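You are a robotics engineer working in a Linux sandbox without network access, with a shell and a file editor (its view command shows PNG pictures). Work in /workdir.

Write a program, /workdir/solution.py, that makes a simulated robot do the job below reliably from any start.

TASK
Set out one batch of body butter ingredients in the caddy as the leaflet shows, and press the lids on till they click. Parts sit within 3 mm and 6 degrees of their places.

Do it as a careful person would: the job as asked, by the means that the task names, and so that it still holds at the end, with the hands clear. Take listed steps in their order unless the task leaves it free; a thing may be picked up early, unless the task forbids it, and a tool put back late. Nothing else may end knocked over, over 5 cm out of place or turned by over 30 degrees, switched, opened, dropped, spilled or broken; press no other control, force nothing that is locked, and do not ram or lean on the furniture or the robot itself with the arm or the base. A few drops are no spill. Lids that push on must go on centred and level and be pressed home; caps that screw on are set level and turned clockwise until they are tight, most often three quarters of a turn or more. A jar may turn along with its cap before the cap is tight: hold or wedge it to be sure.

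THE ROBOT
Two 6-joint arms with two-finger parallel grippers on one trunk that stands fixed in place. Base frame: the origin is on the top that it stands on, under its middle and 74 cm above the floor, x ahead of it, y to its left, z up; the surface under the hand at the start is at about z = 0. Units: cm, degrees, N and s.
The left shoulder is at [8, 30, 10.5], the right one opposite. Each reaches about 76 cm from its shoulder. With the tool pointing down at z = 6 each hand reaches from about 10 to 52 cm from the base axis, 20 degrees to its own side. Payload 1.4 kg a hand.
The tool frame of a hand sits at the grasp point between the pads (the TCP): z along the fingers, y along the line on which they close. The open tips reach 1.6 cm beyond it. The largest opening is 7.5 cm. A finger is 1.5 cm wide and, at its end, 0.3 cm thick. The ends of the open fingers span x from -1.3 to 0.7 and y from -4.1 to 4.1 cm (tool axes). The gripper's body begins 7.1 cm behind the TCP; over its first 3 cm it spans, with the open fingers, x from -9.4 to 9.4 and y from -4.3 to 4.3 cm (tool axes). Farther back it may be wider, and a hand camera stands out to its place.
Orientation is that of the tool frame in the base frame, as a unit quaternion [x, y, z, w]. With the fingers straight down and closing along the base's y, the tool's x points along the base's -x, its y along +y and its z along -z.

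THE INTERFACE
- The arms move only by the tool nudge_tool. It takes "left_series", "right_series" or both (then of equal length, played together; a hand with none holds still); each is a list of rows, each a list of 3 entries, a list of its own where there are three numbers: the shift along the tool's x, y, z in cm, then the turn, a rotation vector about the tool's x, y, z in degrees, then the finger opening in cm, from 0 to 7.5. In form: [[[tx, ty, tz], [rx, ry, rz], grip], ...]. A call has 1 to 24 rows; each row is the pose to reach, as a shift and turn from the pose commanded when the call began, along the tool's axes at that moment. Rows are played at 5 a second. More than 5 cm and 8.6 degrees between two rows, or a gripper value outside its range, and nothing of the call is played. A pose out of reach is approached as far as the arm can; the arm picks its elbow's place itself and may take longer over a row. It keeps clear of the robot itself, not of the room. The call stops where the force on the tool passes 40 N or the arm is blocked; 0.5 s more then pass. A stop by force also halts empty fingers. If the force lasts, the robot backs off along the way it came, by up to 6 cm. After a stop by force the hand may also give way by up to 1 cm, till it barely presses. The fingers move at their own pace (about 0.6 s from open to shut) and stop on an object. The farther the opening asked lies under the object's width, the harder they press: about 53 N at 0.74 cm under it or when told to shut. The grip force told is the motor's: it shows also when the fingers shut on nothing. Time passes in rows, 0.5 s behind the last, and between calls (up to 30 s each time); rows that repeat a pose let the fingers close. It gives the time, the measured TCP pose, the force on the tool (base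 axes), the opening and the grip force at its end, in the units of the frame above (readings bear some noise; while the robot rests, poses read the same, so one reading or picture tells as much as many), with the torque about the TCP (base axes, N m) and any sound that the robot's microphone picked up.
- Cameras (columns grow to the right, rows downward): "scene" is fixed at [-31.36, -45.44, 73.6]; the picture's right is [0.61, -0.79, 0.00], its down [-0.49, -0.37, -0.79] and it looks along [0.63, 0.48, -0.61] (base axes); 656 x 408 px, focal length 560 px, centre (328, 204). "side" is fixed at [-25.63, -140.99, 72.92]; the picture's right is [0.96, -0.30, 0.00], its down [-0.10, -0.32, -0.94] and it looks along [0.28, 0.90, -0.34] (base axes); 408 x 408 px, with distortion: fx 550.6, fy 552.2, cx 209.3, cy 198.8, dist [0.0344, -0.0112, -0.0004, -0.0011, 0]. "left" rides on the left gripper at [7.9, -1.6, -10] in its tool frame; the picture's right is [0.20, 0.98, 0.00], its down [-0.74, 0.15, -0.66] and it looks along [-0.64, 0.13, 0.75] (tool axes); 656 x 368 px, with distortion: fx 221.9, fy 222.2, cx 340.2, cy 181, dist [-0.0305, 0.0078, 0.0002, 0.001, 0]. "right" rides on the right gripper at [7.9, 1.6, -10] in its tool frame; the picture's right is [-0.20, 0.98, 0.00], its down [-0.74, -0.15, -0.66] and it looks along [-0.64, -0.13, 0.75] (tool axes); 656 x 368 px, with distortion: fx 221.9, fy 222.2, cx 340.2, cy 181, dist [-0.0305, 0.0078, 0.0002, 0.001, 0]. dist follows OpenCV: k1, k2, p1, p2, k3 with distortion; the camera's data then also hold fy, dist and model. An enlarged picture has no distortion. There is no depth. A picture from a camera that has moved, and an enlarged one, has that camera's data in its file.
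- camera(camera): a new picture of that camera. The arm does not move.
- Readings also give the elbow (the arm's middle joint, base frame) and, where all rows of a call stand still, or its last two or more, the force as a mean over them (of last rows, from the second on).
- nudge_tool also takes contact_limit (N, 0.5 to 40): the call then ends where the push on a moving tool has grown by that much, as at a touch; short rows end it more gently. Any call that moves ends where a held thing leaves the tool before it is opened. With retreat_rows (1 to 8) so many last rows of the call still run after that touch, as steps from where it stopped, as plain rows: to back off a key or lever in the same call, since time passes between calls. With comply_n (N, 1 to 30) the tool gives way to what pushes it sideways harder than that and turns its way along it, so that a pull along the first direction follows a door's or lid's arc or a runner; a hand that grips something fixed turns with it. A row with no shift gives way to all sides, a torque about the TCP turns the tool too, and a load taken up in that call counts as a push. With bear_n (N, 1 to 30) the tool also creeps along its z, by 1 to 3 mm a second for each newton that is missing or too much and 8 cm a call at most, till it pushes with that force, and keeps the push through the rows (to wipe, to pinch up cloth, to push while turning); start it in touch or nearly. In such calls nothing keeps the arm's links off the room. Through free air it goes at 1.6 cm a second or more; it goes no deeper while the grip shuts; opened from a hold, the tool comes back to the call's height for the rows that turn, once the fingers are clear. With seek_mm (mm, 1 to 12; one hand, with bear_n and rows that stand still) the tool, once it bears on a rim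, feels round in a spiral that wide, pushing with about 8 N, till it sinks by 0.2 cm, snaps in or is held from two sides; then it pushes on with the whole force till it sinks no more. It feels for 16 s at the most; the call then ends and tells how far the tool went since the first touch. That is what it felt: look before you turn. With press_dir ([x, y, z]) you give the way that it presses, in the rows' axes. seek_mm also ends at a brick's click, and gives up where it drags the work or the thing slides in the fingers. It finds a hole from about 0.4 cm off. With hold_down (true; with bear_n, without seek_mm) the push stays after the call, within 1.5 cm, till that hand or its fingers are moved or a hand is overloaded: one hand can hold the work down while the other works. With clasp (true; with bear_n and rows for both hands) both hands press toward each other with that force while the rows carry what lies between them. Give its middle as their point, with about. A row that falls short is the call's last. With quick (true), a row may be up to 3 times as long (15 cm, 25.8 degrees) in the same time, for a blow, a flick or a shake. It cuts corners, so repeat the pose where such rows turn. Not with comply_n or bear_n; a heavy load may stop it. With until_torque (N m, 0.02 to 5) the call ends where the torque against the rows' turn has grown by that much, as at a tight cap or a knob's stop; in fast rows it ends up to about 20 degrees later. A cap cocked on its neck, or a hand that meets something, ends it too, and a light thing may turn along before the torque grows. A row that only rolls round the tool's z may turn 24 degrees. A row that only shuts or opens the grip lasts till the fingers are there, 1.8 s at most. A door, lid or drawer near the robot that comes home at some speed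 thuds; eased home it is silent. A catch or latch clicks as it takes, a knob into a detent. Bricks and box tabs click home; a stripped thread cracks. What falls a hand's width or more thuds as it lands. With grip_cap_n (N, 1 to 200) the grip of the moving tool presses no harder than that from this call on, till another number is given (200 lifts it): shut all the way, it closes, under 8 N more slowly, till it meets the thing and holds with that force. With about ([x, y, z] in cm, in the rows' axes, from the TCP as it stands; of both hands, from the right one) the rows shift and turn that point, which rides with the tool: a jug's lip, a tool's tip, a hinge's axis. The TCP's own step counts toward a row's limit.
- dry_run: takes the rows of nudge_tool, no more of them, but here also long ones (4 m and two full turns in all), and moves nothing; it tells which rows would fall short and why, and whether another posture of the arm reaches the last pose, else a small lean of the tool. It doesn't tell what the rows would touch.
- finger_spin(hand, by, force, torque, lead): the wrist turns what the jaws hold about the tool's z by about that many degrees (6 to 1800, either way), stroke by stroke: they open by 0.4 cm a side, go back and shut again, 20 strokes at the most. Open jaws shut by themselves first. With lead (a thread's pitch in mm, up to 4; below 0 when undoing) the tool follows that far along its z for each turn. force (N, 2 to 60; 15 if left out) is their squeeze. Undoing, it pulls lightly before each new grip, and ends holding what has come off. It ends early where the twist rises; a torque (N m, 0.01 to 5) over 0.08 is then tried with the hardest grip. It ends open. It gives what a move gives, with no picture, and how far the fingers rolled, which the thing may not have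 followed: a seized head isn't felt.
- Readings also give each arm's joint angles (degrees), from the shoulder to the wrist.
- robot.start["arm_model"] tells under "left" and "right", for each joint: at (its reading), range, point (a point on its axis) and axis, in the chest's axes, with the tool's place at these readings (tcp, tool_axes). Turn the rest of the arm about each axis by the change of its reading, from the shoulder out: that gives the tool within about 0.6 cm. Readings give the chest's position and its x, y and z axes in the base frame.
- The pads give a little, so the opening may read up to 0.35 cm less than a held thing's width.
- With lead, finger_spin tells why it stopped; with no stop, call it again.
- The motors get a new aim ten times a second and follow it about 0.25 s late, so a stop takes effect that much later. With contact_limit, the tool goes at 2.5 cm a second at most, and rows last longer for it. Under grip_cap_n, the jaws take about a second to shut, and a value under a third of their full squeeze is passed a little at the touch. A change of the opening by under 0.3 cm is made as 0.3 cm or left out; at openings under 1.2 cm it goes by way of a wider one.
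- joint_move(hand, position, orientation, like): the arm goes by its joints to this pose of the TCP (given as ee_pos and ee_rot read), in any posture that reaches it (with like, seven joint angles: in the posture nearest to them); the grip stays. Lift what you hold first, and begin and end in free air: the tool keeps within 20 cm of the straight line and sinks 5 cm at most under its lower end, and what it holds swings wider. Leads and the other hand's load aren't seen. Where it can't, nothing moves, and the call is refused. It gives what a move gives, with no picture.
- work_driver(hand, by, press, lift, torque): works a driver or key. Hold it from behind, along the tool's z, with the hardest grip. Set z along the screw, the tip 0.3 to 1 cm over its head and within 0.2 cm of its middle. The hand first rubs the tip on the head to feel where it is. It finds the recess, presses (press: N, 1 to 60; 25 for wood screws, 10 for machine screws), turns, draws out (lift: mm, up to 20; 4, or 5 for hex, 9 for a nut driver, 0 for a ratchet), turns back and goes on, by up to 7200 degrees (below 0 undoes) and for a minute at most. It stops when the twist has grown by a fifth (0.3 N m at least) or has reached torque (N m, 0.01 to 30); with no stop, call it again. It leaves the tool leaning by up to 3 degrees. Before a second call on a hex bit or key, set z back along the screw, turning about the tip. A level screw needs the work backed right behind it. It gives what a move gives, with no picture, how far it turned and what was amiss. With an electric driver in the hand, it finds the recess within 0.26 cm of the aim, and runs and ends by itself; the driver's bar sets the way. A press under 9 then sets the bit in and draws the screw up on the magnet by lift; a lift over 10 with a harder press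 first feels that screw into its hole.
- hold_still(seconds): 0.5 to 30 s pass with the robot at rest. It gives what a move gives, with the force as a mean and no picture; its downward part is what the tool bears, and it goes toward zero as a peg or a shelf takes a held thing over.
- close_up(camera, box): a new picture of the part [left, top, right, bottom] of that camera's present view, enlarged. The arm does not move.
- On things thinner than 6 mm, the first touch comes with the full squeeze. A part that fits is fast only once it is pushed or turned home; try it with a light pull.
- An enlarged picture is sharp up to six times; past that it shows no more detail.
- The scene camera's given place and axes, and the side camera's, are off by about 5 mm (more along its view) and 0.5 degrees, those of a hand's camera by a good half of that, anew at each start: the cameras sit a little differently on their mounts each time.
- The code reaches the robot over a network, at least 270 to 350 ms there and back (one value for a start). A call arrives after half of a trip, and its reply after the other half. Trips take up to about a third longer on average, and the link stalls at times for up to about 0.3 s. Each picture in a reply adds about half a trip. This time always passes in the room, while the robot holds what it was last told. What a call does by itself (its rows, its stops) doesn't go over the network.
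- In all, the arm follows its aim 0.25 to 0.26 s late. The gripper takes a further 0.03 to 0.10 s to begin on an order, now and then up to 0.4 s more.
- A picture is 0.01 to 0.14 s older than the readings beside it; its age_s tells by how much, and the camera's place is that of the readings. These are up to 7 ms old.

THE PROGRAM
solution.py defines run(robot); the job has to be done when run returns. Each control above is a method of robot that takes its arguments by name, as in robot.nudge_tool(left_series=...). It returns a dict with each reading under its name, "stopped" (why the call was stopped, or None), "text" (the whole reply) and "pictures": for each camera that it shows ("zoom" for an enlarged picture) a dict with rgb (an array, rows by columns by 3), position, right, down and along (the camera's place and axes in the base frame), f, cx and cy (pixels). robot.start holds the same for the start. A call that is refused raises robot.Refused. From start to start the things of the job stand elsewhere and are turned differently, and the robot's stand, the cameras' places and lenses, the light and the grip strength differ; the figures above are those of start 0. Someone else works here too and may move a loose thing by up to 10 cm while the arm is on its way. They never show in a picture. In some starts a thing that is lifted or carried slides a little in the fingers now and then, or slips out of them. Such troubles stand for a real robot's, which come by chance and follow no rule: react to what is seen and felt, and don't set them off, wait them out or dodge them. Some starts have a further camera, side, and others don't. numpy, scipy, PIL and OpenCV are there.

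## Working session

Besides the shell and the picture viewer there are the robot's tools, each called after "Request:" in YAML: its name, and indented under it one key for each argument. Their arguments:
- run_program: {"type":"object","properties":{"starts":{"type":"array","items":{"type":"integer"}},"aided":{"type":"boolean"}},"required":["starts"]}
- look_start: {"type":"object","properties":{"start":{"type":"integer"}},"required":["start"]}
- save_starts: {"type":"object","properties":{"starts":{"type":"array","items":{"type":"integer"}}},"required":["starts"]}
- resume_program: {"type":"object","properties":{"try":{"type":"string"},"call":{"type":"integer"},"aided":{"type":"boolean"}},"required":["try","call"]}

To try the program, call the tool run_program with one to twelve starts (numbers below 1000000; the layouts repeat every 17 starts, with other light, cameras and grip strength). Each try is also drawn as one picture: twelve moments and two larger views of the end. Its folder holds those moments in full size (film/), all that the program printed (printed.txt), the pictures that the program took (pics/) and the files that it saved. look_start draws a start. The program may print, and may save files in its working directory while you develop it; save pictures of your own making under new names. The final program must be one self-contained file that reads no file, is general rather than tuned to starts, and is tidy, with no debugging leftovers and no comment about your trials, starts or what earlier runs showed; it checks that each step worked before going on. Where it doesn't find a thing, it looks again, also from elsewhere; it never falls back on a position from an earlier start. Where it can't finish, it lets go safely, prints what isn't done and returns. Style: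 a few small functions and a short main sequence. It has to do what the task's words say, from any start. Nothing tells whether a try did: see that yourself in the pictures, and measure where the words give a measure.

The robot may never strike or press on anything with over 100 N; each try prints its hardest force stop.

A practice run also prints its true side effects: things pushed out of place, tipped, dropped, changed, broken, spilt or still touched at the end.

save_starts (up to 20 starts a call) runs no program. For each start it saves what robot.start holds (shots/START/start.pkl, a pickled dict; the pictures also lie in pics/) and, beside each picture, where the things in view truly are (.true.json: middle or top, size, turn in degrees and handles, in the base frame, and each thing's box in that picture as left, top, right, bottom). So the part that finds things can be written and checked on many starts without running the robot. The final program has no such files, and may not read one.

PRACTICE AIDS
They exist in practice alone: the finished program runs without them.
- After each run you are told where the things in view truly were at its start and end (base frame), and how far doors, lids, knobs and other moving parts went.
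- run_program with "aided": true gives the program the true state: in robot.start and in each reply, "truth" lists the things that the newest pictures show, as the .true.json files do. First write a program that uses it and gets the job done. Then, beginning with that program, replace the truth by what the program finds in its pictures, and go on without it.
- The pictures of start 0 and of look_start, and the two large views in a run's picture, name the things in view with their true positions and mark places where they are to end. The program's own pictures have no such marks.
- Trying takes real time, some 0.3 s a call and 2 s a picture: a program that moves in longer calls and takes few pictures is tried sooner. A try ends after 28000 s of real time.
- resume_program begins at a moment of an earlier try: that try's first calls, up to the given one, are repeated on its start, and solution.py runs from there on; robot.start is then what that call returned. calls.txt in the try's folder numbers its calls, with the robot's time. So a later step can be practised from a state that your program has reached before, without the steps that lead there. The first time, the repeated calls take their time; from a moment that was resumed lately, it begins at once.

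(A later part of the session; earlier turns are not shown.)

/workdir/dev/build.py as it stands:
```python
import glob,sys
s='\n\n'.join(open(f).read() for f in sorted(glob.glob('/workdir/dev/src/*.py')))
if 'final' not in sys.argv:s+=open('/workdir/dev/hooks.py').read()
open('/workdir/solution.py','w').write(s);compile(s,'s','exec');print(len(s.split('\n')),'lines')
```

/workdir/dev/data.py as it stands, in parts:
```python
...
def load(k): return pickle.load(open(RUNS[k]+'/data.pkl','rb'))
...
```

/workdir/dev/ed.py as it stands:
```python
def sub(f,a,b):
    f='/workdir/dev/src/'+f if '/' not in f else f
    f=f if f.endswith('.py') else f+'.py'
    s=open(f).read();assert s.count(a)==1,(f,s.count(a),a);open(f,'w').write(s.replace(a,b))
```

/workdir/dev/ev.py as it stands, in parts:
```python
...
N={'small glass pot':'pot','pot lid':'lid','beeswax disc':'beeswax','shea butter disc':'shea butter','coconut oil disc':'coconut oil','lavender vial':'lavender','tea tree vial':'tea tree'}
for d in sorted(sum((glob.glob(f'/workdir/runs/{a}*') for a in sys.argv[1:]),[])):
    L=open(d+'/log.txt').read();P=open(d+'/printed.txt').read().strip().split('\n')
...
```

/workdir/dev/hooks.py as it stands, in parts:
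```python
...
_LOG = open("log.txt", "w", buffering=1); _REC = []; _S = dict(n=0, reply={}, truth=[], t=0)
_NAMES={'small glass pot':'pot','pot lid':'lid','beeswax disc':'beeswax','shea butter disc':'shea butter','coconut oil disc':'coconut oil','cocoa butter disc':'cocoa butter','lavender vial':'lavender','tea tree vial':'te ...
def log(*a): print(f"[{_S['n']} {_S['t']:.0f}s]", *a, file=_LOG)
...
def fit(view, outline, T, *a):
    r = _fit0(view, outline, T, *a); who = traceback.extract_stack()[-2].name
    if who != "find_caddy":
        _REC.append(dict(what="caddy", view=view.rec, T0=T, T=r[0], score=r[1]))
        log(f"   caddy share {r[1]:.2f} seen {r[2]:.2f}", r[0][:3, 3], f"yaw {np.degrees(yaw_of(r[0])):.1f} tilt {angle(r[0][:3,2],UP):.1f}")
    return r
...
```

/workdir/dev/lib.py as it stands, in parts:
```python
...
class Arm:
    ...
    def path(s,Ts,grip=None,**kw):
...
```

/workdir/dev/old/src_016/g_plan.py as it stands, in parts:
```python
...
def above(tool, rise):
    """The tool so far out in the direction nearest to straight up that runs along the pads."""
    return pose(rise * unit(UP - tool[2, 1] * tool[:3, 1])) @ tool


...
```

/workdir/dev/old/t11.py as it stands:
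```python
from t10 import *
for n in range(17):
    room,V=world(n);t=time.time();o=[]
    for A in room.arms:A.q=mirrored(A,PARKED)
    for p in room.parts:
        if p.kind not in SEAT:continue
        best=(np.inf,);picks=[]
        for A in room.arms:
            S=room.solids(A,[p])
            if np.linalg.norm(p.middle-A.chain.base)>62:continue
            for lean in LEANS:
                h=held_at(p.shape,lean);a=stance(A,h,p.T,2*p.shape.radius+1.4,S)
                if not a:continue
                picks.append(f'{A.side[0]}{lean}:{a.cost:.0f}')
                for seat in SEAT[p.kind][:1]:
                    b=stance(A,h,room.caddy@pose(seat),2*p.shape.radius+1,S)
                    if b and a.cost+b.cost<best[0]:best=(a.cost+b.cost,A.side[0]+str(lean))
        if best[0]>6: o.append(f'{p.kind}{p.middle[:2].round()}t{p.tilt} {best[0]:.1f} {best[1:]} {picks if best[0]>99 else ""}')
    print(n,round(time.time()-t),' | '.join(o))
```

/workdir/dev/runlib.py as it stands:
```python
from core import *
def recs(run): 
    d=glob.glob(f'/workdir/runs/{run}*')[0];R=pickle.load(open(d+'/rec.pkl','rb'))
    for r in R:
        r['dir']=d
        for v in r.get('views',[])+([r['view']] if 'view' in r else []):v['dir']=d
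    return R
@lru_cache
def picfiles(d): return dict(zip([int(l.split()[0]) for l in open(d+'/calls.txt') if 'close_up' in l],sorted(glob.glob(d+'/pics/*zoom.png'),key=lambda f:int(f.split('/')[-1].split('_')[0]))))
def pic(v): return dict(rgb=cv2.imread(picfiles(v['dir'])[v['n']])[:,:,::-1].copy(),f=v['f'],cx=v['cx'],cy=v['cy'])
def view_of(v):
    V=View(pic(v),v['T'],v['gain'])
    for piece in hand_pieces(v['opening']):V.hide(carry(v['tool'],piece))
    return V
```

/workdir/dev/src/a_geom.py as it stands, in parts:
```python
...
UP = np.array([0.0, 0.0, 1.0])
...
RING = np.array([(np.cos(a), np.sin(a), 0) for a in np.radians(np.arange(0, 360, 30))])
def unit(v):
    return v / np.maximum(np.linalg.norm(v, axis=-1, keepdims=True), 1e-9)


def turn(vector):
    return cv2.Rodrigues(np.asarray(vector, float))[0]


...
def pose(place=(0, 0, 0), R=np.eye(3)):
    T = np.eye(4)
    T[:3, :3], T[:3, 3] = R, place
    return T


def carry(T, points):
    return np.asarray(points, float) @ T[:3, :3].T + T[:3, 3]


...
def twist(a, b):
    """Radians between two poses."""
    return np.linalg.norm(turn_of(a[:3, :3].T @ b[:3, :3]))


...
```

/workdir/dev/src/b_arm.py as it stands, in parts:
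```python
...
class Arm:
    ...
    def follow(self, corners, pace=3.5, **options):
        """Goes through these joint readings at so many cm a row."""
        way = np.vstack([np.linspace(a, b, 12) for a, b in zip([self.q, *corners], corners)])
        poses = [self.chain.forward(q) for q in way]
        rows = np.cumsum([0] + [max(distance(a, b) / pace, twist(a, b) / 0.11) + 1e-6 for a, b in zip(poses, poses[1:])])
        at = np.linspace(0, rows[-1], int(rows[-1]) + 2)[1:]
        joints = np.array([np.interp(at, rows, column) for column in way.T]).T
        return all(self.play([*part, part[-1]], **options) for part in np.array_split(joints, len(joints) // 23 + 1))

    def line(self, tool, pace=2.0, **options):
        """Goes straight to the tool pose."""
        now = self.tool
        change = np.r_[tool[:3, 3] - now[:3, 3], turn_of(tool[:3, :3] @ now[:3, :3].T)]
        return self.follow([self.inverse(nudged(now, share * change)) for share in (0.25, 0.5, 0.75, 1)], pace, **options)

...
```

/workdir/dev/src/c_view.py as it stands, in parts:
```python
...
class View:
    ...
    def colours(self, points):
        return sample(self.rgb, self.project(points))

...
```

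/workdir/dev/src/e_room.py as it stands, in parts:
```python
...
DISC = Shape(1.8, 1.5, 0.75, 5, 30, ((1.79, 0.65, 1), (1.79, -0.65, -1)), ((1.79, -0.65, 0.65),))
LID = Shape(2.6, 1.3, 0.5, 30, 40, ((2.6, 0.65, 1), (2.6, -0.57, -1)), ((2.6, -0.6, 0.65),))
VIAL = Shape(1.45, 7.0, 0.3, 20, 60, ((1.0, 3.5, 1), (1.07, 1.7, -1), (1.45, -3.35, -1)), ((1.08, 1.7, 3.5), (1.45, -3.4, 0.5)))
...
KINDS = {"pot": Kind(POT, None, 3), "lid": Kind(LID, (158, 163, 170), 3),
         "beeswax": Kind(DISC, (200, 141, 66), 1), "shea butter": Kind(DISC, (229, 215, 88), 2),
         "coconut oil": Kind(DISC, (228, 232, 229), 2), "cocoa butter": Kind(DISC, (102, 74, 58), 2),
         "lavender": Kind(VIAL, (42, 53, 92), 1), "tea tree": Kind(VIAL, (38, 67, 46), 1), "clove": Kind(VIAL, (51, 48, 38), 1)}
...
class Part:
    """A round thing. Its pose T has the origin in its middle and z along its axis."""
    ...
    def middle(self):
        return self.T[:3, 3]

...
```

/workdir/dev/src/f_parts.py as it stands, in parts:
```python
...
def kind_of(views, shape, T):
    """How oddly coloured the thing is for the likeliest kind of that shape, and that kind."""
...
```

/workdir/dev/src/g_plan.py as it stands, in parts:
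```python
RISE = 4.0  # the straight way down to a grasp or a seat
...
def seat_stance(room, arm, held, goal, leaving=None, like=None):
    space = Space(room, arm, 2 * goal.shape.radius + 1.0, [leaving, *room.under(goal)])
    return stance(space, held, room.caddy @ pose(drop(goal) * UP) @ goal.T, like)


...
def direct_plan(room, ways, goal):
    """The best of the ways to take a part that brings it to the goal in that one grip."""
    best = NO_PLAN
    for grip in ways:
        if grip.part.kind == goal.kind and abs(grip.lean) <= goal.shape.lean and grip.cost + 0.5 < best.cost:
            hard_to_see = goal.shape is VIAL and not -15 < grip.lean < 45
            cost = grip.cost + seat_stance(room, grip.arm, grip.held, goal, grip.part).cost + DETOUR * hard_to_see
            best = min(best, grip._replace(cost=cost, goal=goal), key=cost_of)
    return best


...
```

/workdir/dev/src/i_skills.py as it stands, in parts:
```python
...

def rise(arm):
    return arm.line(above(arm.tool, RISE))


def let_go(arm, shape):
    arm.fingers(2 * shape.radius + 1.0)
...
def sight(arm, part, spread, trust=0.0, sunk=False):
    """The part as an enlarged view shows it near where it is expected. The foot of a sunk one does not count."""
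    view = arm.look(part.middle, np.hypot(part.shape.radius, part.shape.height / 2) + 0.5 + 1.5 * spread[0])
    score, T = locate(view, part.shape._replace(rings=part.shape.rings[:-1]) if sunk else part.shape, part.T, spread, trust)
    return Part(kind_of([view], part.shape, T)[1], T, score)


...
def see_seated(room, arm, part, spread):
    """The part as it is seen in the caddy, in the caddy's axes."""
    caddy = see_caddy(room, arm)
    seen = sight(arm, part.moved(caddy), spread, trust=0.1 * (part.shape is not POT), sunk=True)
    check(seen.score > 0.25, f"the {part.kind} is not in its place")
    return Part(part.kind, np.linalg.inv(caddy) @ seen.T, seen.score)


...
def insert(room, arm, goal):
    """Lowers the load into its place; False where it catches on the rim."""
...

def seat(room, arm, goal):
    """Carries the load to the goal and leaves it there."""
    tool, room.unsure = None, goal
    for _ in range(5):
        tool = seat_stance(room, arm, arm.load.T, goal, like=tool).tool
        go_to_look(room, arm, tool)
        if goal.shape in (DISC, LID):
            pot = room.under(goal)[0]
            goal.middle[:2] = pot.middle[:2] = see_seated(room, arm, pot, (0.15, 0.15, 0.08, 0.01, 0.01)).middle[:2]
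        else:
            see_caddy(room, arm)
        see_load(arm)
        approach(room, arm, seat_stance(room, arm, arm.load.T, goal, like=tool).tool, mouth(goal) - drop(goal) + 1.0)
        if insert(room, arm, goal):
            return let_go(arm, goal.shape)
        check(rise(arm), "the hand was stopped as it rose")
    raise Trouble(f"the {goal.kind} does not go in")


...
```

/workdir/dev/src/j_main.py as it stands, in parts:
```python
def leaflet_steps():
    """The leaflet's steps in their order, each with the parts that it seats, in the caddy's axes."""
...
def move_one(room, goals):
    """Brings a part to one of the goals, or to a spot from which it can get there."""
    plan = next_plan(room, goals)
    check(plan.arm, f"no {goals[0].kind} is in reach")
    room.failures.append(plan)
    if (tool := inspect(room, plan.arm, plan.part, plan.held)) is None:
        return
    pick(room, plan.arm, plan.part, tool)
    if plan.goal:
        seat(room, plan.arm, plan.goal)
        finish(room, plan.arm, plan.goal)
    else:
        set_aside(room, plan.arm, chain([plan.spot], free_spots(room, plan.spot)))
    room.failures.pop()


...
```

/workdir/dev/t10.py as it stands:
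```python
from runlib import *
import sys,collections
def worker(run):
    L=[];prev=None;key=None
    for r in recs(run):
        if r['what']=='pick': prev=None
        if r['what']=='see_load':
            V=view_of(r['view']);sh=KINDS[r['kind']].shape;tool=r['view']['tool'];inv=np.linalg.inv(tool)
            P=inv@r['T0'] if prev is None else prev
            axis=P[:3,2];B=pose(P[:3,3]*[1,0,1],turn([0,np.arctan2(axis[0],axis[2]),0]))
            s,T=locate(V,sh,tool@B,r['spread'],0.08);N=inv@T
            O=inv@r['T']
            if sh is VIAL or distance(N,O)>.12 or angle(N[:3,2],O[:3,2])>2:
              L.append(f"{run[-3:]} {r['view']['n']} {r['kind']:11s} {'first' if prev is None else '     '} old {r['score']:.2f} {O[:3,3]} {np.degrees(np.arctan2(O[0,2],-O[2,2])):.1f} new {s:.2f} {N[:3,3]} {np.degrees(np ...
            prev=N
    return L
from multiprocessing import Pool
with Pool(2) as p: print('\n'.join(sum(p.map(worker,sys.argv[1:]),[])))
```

View /workdir/v/a.png

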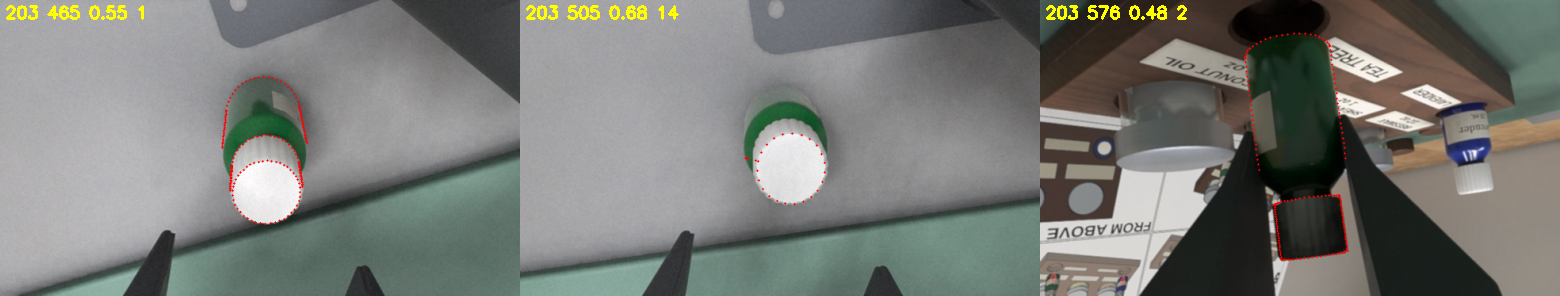

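```bash
cd /workdir/dev; cat > t16.py <<'E'
from runlib import *
import collections
N={'small glass pot':'pot','pot lid':'lid','beeswax disc':'beeswax','shea butter disc':'shea butter','coconut oil disc':'coconut oil','lavender vial':'lavender','tea tree vial':'tea tree'}
G=collections.defaultdict(list)
for d in sorted(sum((glob.glob(f'/workdir/runs/{a}*') for a in sys.argv[1:]),[])):
    try:R=[r for r in pickle.load(open(d+'/rec.pkl','rb')) if r['what']=='end']
    except Exception:continue
    T=list({(t['name'],tuple(t['centre'])):t for r in R for t in r['truth']}.values());C=[t for t in T if 'caddy' in t['name']]
    if not C:continue
    c=C[0];F=pose([*c['centre'][:2],3.5],turn(np.radians(c.get('turn',c.get('yaw')))*UP))
    for g in sum(leaflet_steps(),[]):
        p=carry(F,g.middle);near=lambda k:min([t for t in T if N.get(t['name'])==k],key=lambda t:np.linalg.norm(p-t['centre']),default=None)
        t=near(g.kind)
        if t is None or np.linalg.norm(p-t['centre'])>1:continue
        e=np.linalg.norm((p-t['centre'])[:2]);G[g.kind if g.shape is not DISC else 'disc%d'%(g.middle[2]>1)].append(e)
        if g.shape is DISC and (o:=near('pot')) and np.linalg.norm(p-o['centre'])<2:G['rel%d'%(g.middle[2]>1)].append(np.linalg.norm(np.subtract(o['centre'],t['centre'])[:2]))
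for k in G:print(k,len(G[k]),np.percentile(G[k],[10,50,75,90,100]),(np.array(G[k])>.3).sum())
print(t)
E
python t16.py 018 019 020; python - <<'E'
import json,glob
T=json.load(open(glob.glob('/workdir/shots/0/pics/*scene.true.json')[0]))
for t in (T if isinstance(T,list) else T['things'])[:3]:print(t)
E
```

```text
pot 54 [0.   0.1  0.14 0.15 0.22] 0
disc0 52 [0.1  0.14 0.2  0.24 0.3 ] 0
rel0 52 [0.01 0.1  0.14 0.2  0.22] 0
disc1 33 [0.   0.14 0.22 0.3  0.6 ] 2
rel1 33 [0.1  0.1  0.14 0.2  0.4 ] 1
lid 54 [0.   0.1  0.14 0.16 0.7 ] 1
lavender 18 [0.08 0.1  0.1  0.14 0.23] 0
tea tree 18 [0.08 0.1  0.14 0.14 0.18] 0
{'name': 'tea tree vial', 'centre': [31.5, -10.6, 5.7], 'size': [2.9, 2.9, 7.0], 'yaw': 17.0, 'tilt': 0, 'foot_top_z': [2.2, 9.2]}
{'name': 'ingredient caddy', 'centre': [35.6, 19.0, 2.3], 'size': [25.6, 14.0, 2.5], 'yaw': -90.0, 'tilt': 0, 'foot_top_z': [1.0, 3.5], 'box': [203, 163, 341, 250]}
{'name': 'small glass pot', 'centre': [45.2, -1.4, 2.9], 'size': [4.6, 4.6, 3.8], 'yaw': -88.0, 'tilt': 0, 'foot_top_z': [1.0, 4.8], 'box': [368, 200, 392, 229]}
{'name': 'small glass pot', 'centre': [33.6, -0.5, 2.9], 'size': [4.6, 4.6, 3.8], 'yaw': -90.0, 'tilt': 0, 'foot_top_z': [1.0, 4.8], 'box': [330, 228, 355, 257]}
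```

View /workdir/runs/020_start206/film.png

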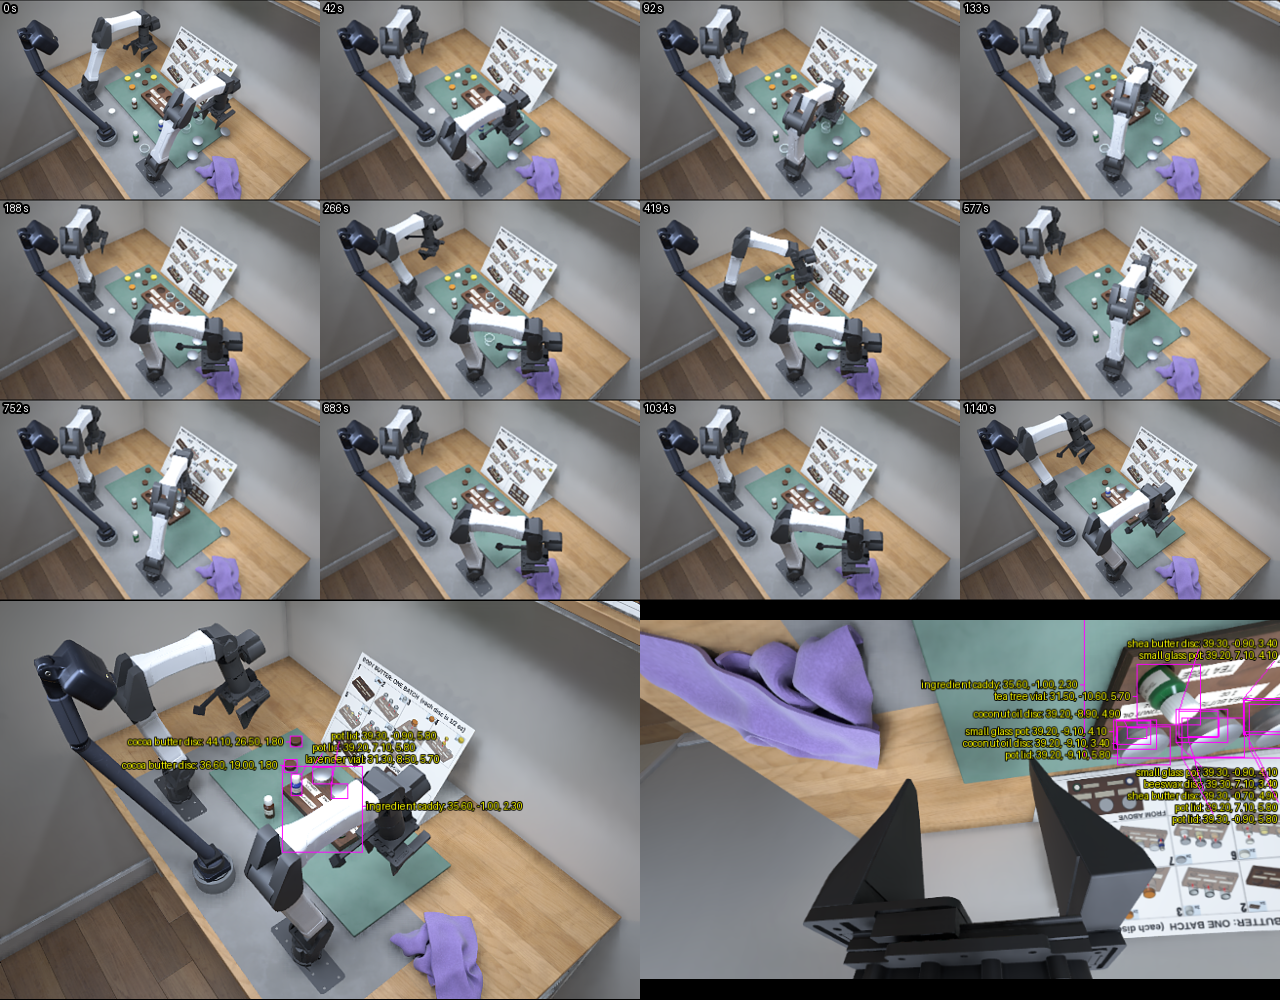

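```bash
cd /workdir/dev; cat > t17.py <<'E'
from t11 import *
import collections
def col(views,T,mode):
    C=[]
    for view in views:
        eye=carry(np.linalg.inv(T),view.T[:3,3]);front=RING[np.argsort(RING@eye)[-4:]]
        steep=unit(eye)[2]>mode
        P=[r*front+z*UP for r,z in (((1.25,1.1),(1.35,0.9)) if steep else ((1.4,-2.8),(1.4,-2.3),(1.4,.5)))]
        C.extend(view.colours(carry(T,np.vstack(P))))
    return np.ma.median(np.ma.masked_invalid(C),0).filled(0)
def odd(c):
    seen=np.log(c+5);return {k:np.hypot(np.std(g)/.06,np.mean(g)/.3) for k,(s,colour,_) in KINDS.items() if s is VIAL for g in [seen-np.log(np.add(colour,5))]}
for d in sorted(glob.glob('/workdir/runs/019*')+glob.glob('/workdir/runs/020*')):
    for r in recs(d.split('/')[-1]):
        if r['what']=='inspect' and KINDS[r['kind']].shape is VIAL:
            V=[view_of(r['view'])];e=unit(carry(np.linalg.inv(r['T']),V[0].T[:3,3]))[2];o=[]
            for mode in (2,-2):
                c=col(V,r['T'],mode);x=odd(c);o.append(f"{c.round()} own {x[r['kind']]:.1f} other {min(v for k,v in x.items() if k!=r['kind']):.1f}")
            print(d[-3:],r['kind'][:3],f"{e:.2f}",*o)
E
python t17.py | sort -k3 | cut -c1-130
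```

```text
189 lav -0.31 [ 51.  66. 150.] own 2.4 other 8.2 [ 72.  83. 148.] own 1.6 other 6.5
189 lav 0.10 [ 48.  65. 151.] own 2.7 other 8.4 [ 45.  59. 128.] own 1.9 other 7.7
200 lav 0.22 [ 44.  66. 169.] own 3.9 other 9.3 [ 41.  59. 153.] own 3.7 other 9.3
203 tea 0.50 [37. 56. 41.] own 1.0 other 3.2 [30. 80. 45.] own 2.6 other 6.6
206 lav 0.62 [32. 48. 76.] own 1.2 other 5.6 [ 38.  52. 120.] own 2.5 other 8.2
195 lav 0.72 [46. 52. 87.] own 1.0 other 5.6 [ 43.  55. 118.] own 1.6 other 7.5
201 tea 0.73 [31. 65. 43.] own 1.2 other 5.2 [37. 88. 52.] own 1.9 other 5.9
199 lav 0.73 [36. 42. 74.] own 0.9 other 5.9 [23. 32. 83.] own 3.2 other 8.7
194 tea 0.73 [36. 51. 40.] own 1.4 other 2.8 [24. 61. 35.] own 2.2 other 6.1
200 lav 0.73 [39. 44. 78.] own 0.9 other 5.9 [ 33.  45. 104.] own 2.3 other 8.0
199 tea 0.74 [27. 60. 38.] own 1.4 other 5.3 [30. 83. 47.] own 2.8 other 6.8
189 lav 0.74 [29. 42. 70.] own 1.1 other 5.8 [ 34.  45. 106.] own 2.4 other 8.1
206 lav 0.74 [29. 43. 68.] own 1.2 other 5.5 [ 31.  46. 107.] own 2.8 other 8.3
193 lav 0.74 [32. 47. 83.] own 1.3 other 6.3 [ 40.  51. 117.] own 2.1 other 8.0
197 tea 0.74 [33. 64. 44.] own 0.7 other 4.7 [31. 66. 39.] own 1.2 other 5.0
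196 tea 0.74 [36. 72. 48.] own 0.9 other 4.9 [35. 71. 44.] own 0.9 other 4.9
196 lav 0.74 [39. 47. 87.] own 0.5 other 6.2 [ 45.  55. 114.] own 1.4 other 7.3
195 tea 0.74 [40. 55. 43.] own 1.5 other 2.6 [21. 50. 28.] own 2.2 other 5.7
190 lav 0.75 [36. 45. 76.] own 0.6 other 5.7 [21. 30. 80.] own 3.6 other 9.0
196 lav 0.75 [36. 53. 90.] own 1.1 other 6.0 [36. 45. 96.] own 1.5 other 7.3
198 lav 0.75 [45. 50. 88.] own 0.8 other 5.9 [ 38.  50. 115.] own 2.3 other 8.0
193 lav 0.76 [ 48.  58. 112.] own 0.9 other 6.7 [30. 38. 80.] own 1.6 other 7.2
200 lav 0.76 [28. 42. 72.] own 1.4 other 6.1 [ 32.  44. 110.] own 3.0 other 8.6
192 tea 0.76 [41. 72. 51.] own 0.3 other 4.2 [44. 88. 57.] own 1.0 other 4.9
198 tea 0.76 [41. 78. 57.] own 0.9 other 4.8 [26. 64. 39.] own 2.1 other 6.1
190 tea 0.77 [29. 59. 40.] own 1.1 other 5.0 [29. 75. 45.] own 2.3 other 6.3
189 tea 0.83 [60. 79. 62.] own 2.0 other 2.7 [27. 77. 40.] own 2.9 other 6.8
194 tea 0.84 [43. 60. 47.] own 1.4 other 2.8 [21. 63. 34.] own 3.1 other 7.0
206 tea 0.84 [53. 70. 57.] own 1.8 other 2.7 [21. 68. 37.] own 3.6 other 7.6
192 lav 0.84 [61. 66. 99.] own 2.0 other 5.1 [ 35.  48. 115.] own 2.6 other 8.3
193 tea 0.85 [39. 69. 50.] own 0.4 other 4.3 [31. 82. 46.] own 2.5 other 6.5
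194 lav 0.85 [40. 55. 71.] own 1.9 other 4.1 [ 36.  45. 105.] own 2.1 other 8.0
203 tea 0.85 [42. 80. 57.] own 0.8 other 4.7 [37. 98. 57.] own 2.6 other 6.6
201 lav 0.85 [43. 60. 82.] own 1.5 other 4.5 [ 43.  54. 123.] own 2.1 other 7.9
203 lav 0.85 [44. 62. 97.] own 0.8 other 5.4 [ 40.  54. 134.] own 2.9 other 8.7
200 tea 0.85 [51. 88. 62.] own 0.9 other 4.1 [ 33. 100.  54.] own 3.4 other 7.4
197 lav 0.86 [43. 44. 63.] own 2.6 other 4.6 [28. 35. 72.] own 1.4 other 6.9
198 tea 0.86 [53. 90. 66.] own 1.1 other 4.2 [30. 98. 54.] own 3.8 other 7.7
203 tea 0.93 [83. 95. 87.] own 3.2 other 3.0 [32. 95. 53.] own 3.3 other 7.4
203 tea 1.00 [135. 136. 137.] own 4.8 other 4.0 [135. 135. 136.] own 4.8 other 3.9
```

```bash
cd /workdir/dev; cat > /tmp/e.py <<'E'
import sys; sys.path.insert(0,'/workdir/dev')
from ed import sub
sub('src/i_skills.py','''    return Part(kind_of([view], part.shape, T)[1], T, score)
''','''    odd, kind = kind_of([view], part.shape, T)
    return Part(kind if odd < 2.2 else part.kind, T, score)
''')
sub('src/i_skills.py','''def rise(arm):
    return arm.line(above(arm.tool, RISE))
''','''def rise(arm):
    """Goes straight up, once more where the joints were wound up by a push."""
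    tool = above(arm.tool, RISE)
    return arm.line(tool) or arm.line(tool)
''')
sub('src/b_arm.py','twist(a, b) / 0.11','twist(a, b) / 0.095')
sub('src/g_plan.py','not -15 < grip.lean < 45','not -15 < grip.lean < 35')
sub('src/i_skills.py','''def seat(room, arm, goal):
    """Carries the load to the goal and leaves it there."""
    tool, room.unsure = None, goal
''','''def seat(room, arm, goal, held):
    """Carries the load, which was meant to be held so, to the goal and leaves it there."""
    tool, room.unsure = seat_stance(room, arm, held, goal).tool, goal
''')
sub('src/j_main.py','seat(room, plan.arm, plan.goal)','seat(room, plan.arm, plan.goal, plan.held)')
sub('src/i_skills.py','''            goal.middle[:2] = pot.middle[:2] = see_seated(room, arm, pot, (0.15, 0.15, 0.08, 0.01, 0.01)).middle[:2]
''','''            seen = see_seated(room, arm, pot, (0.15, 0.15, 0.08, 0.01, 0.01))
            goal.middle[:2] += (seen.middle - goal.middle)[:2] * (1 if goal.shape is LID else 0.5)
''')
sub('hooks.py','''    if who != "find_caddy":''','''    if who != "find_caddy" and r[1] > 0.8:''')
E
sed -i 's#^def sub(f,a,b):#def sub(f,a,b):#' ed.py; cat ed.py; python /tmp/e.py
```

```text
def sub(f,a,b):
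    f='/workdir/dev/src/'+f if '/' not in f else f
    f=f if f.endswith('.py') else f+'.py'
    s=open(f).read();assert s.count(a)==1,(f,s.count(a),a);open(f,'w').write(s.replace(a,b))Traceback (most recent call last):
  File "/tmp/e.py", line 28, in <module>
    sub('hooks.py','''    if who != "find_caddy":''','''    if who != "find_caddy" and r[1] > 0.8:''')
    ~~~^^^^^^^^^^^^^^^^^^^^^^^^^^^^^^^^^^^^^^^^^^^^^^^^^^^^^^^^^^^^^^^^^^^^^^^^^^^^^^^^^^^^^^^^^^^^^^^
  File "/workdir/dev/ed.py", line 4, in sub
    s=open(f).read();assert s.count(a)==1,(f,s.count(a),a);open(f,'w').write(s.replace(a,b))
      ~~~~^^^
FileNotFoundError: [Errno 2] No such file or directory: '/workdir/dev/src/hooks.py'
```

```bash
cd /workdir/dev; sed -i 's/if who != "find_caddy":/if who != "find_caddy" and r[1] > 0.8:/' hooks.py; python build.py; python t3.py 4 6 | cut -c1-400
```

```text
1418 lines
4 18s pot:l10:1 pot:l20:1 pot:l10:2 bee:l30:3 she:l10:1 she:l20:1 coc:l10:1 coc:l20:1 lid:l10:1/l5 lid:l20:1/l5 lid:l40:2/l5 tea:r-90:19>[22.  8.  2.][ 0.7 -0.7  0. ] tea:r60:4>[37.  8.  5.][ 0. -0.  1.] tea:l20:1 lav:r-50:10>[22.  2.  5.][ 0. -0.  1.] lav:l20:1
6 12s pot:r10:1 pot:r20:1 pot:r20:2 bee:l20:1 she:l20:1 she:l20:1 coc:r20:1 coc:l30:1 lid:r20:1/r10 lid:r30:1/l10 lid:r-20:4/r5 tea:r10:1 lav:l60:7>[ 22. -10.   5.][ 0. -0.  1.] lav:l20:1
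```

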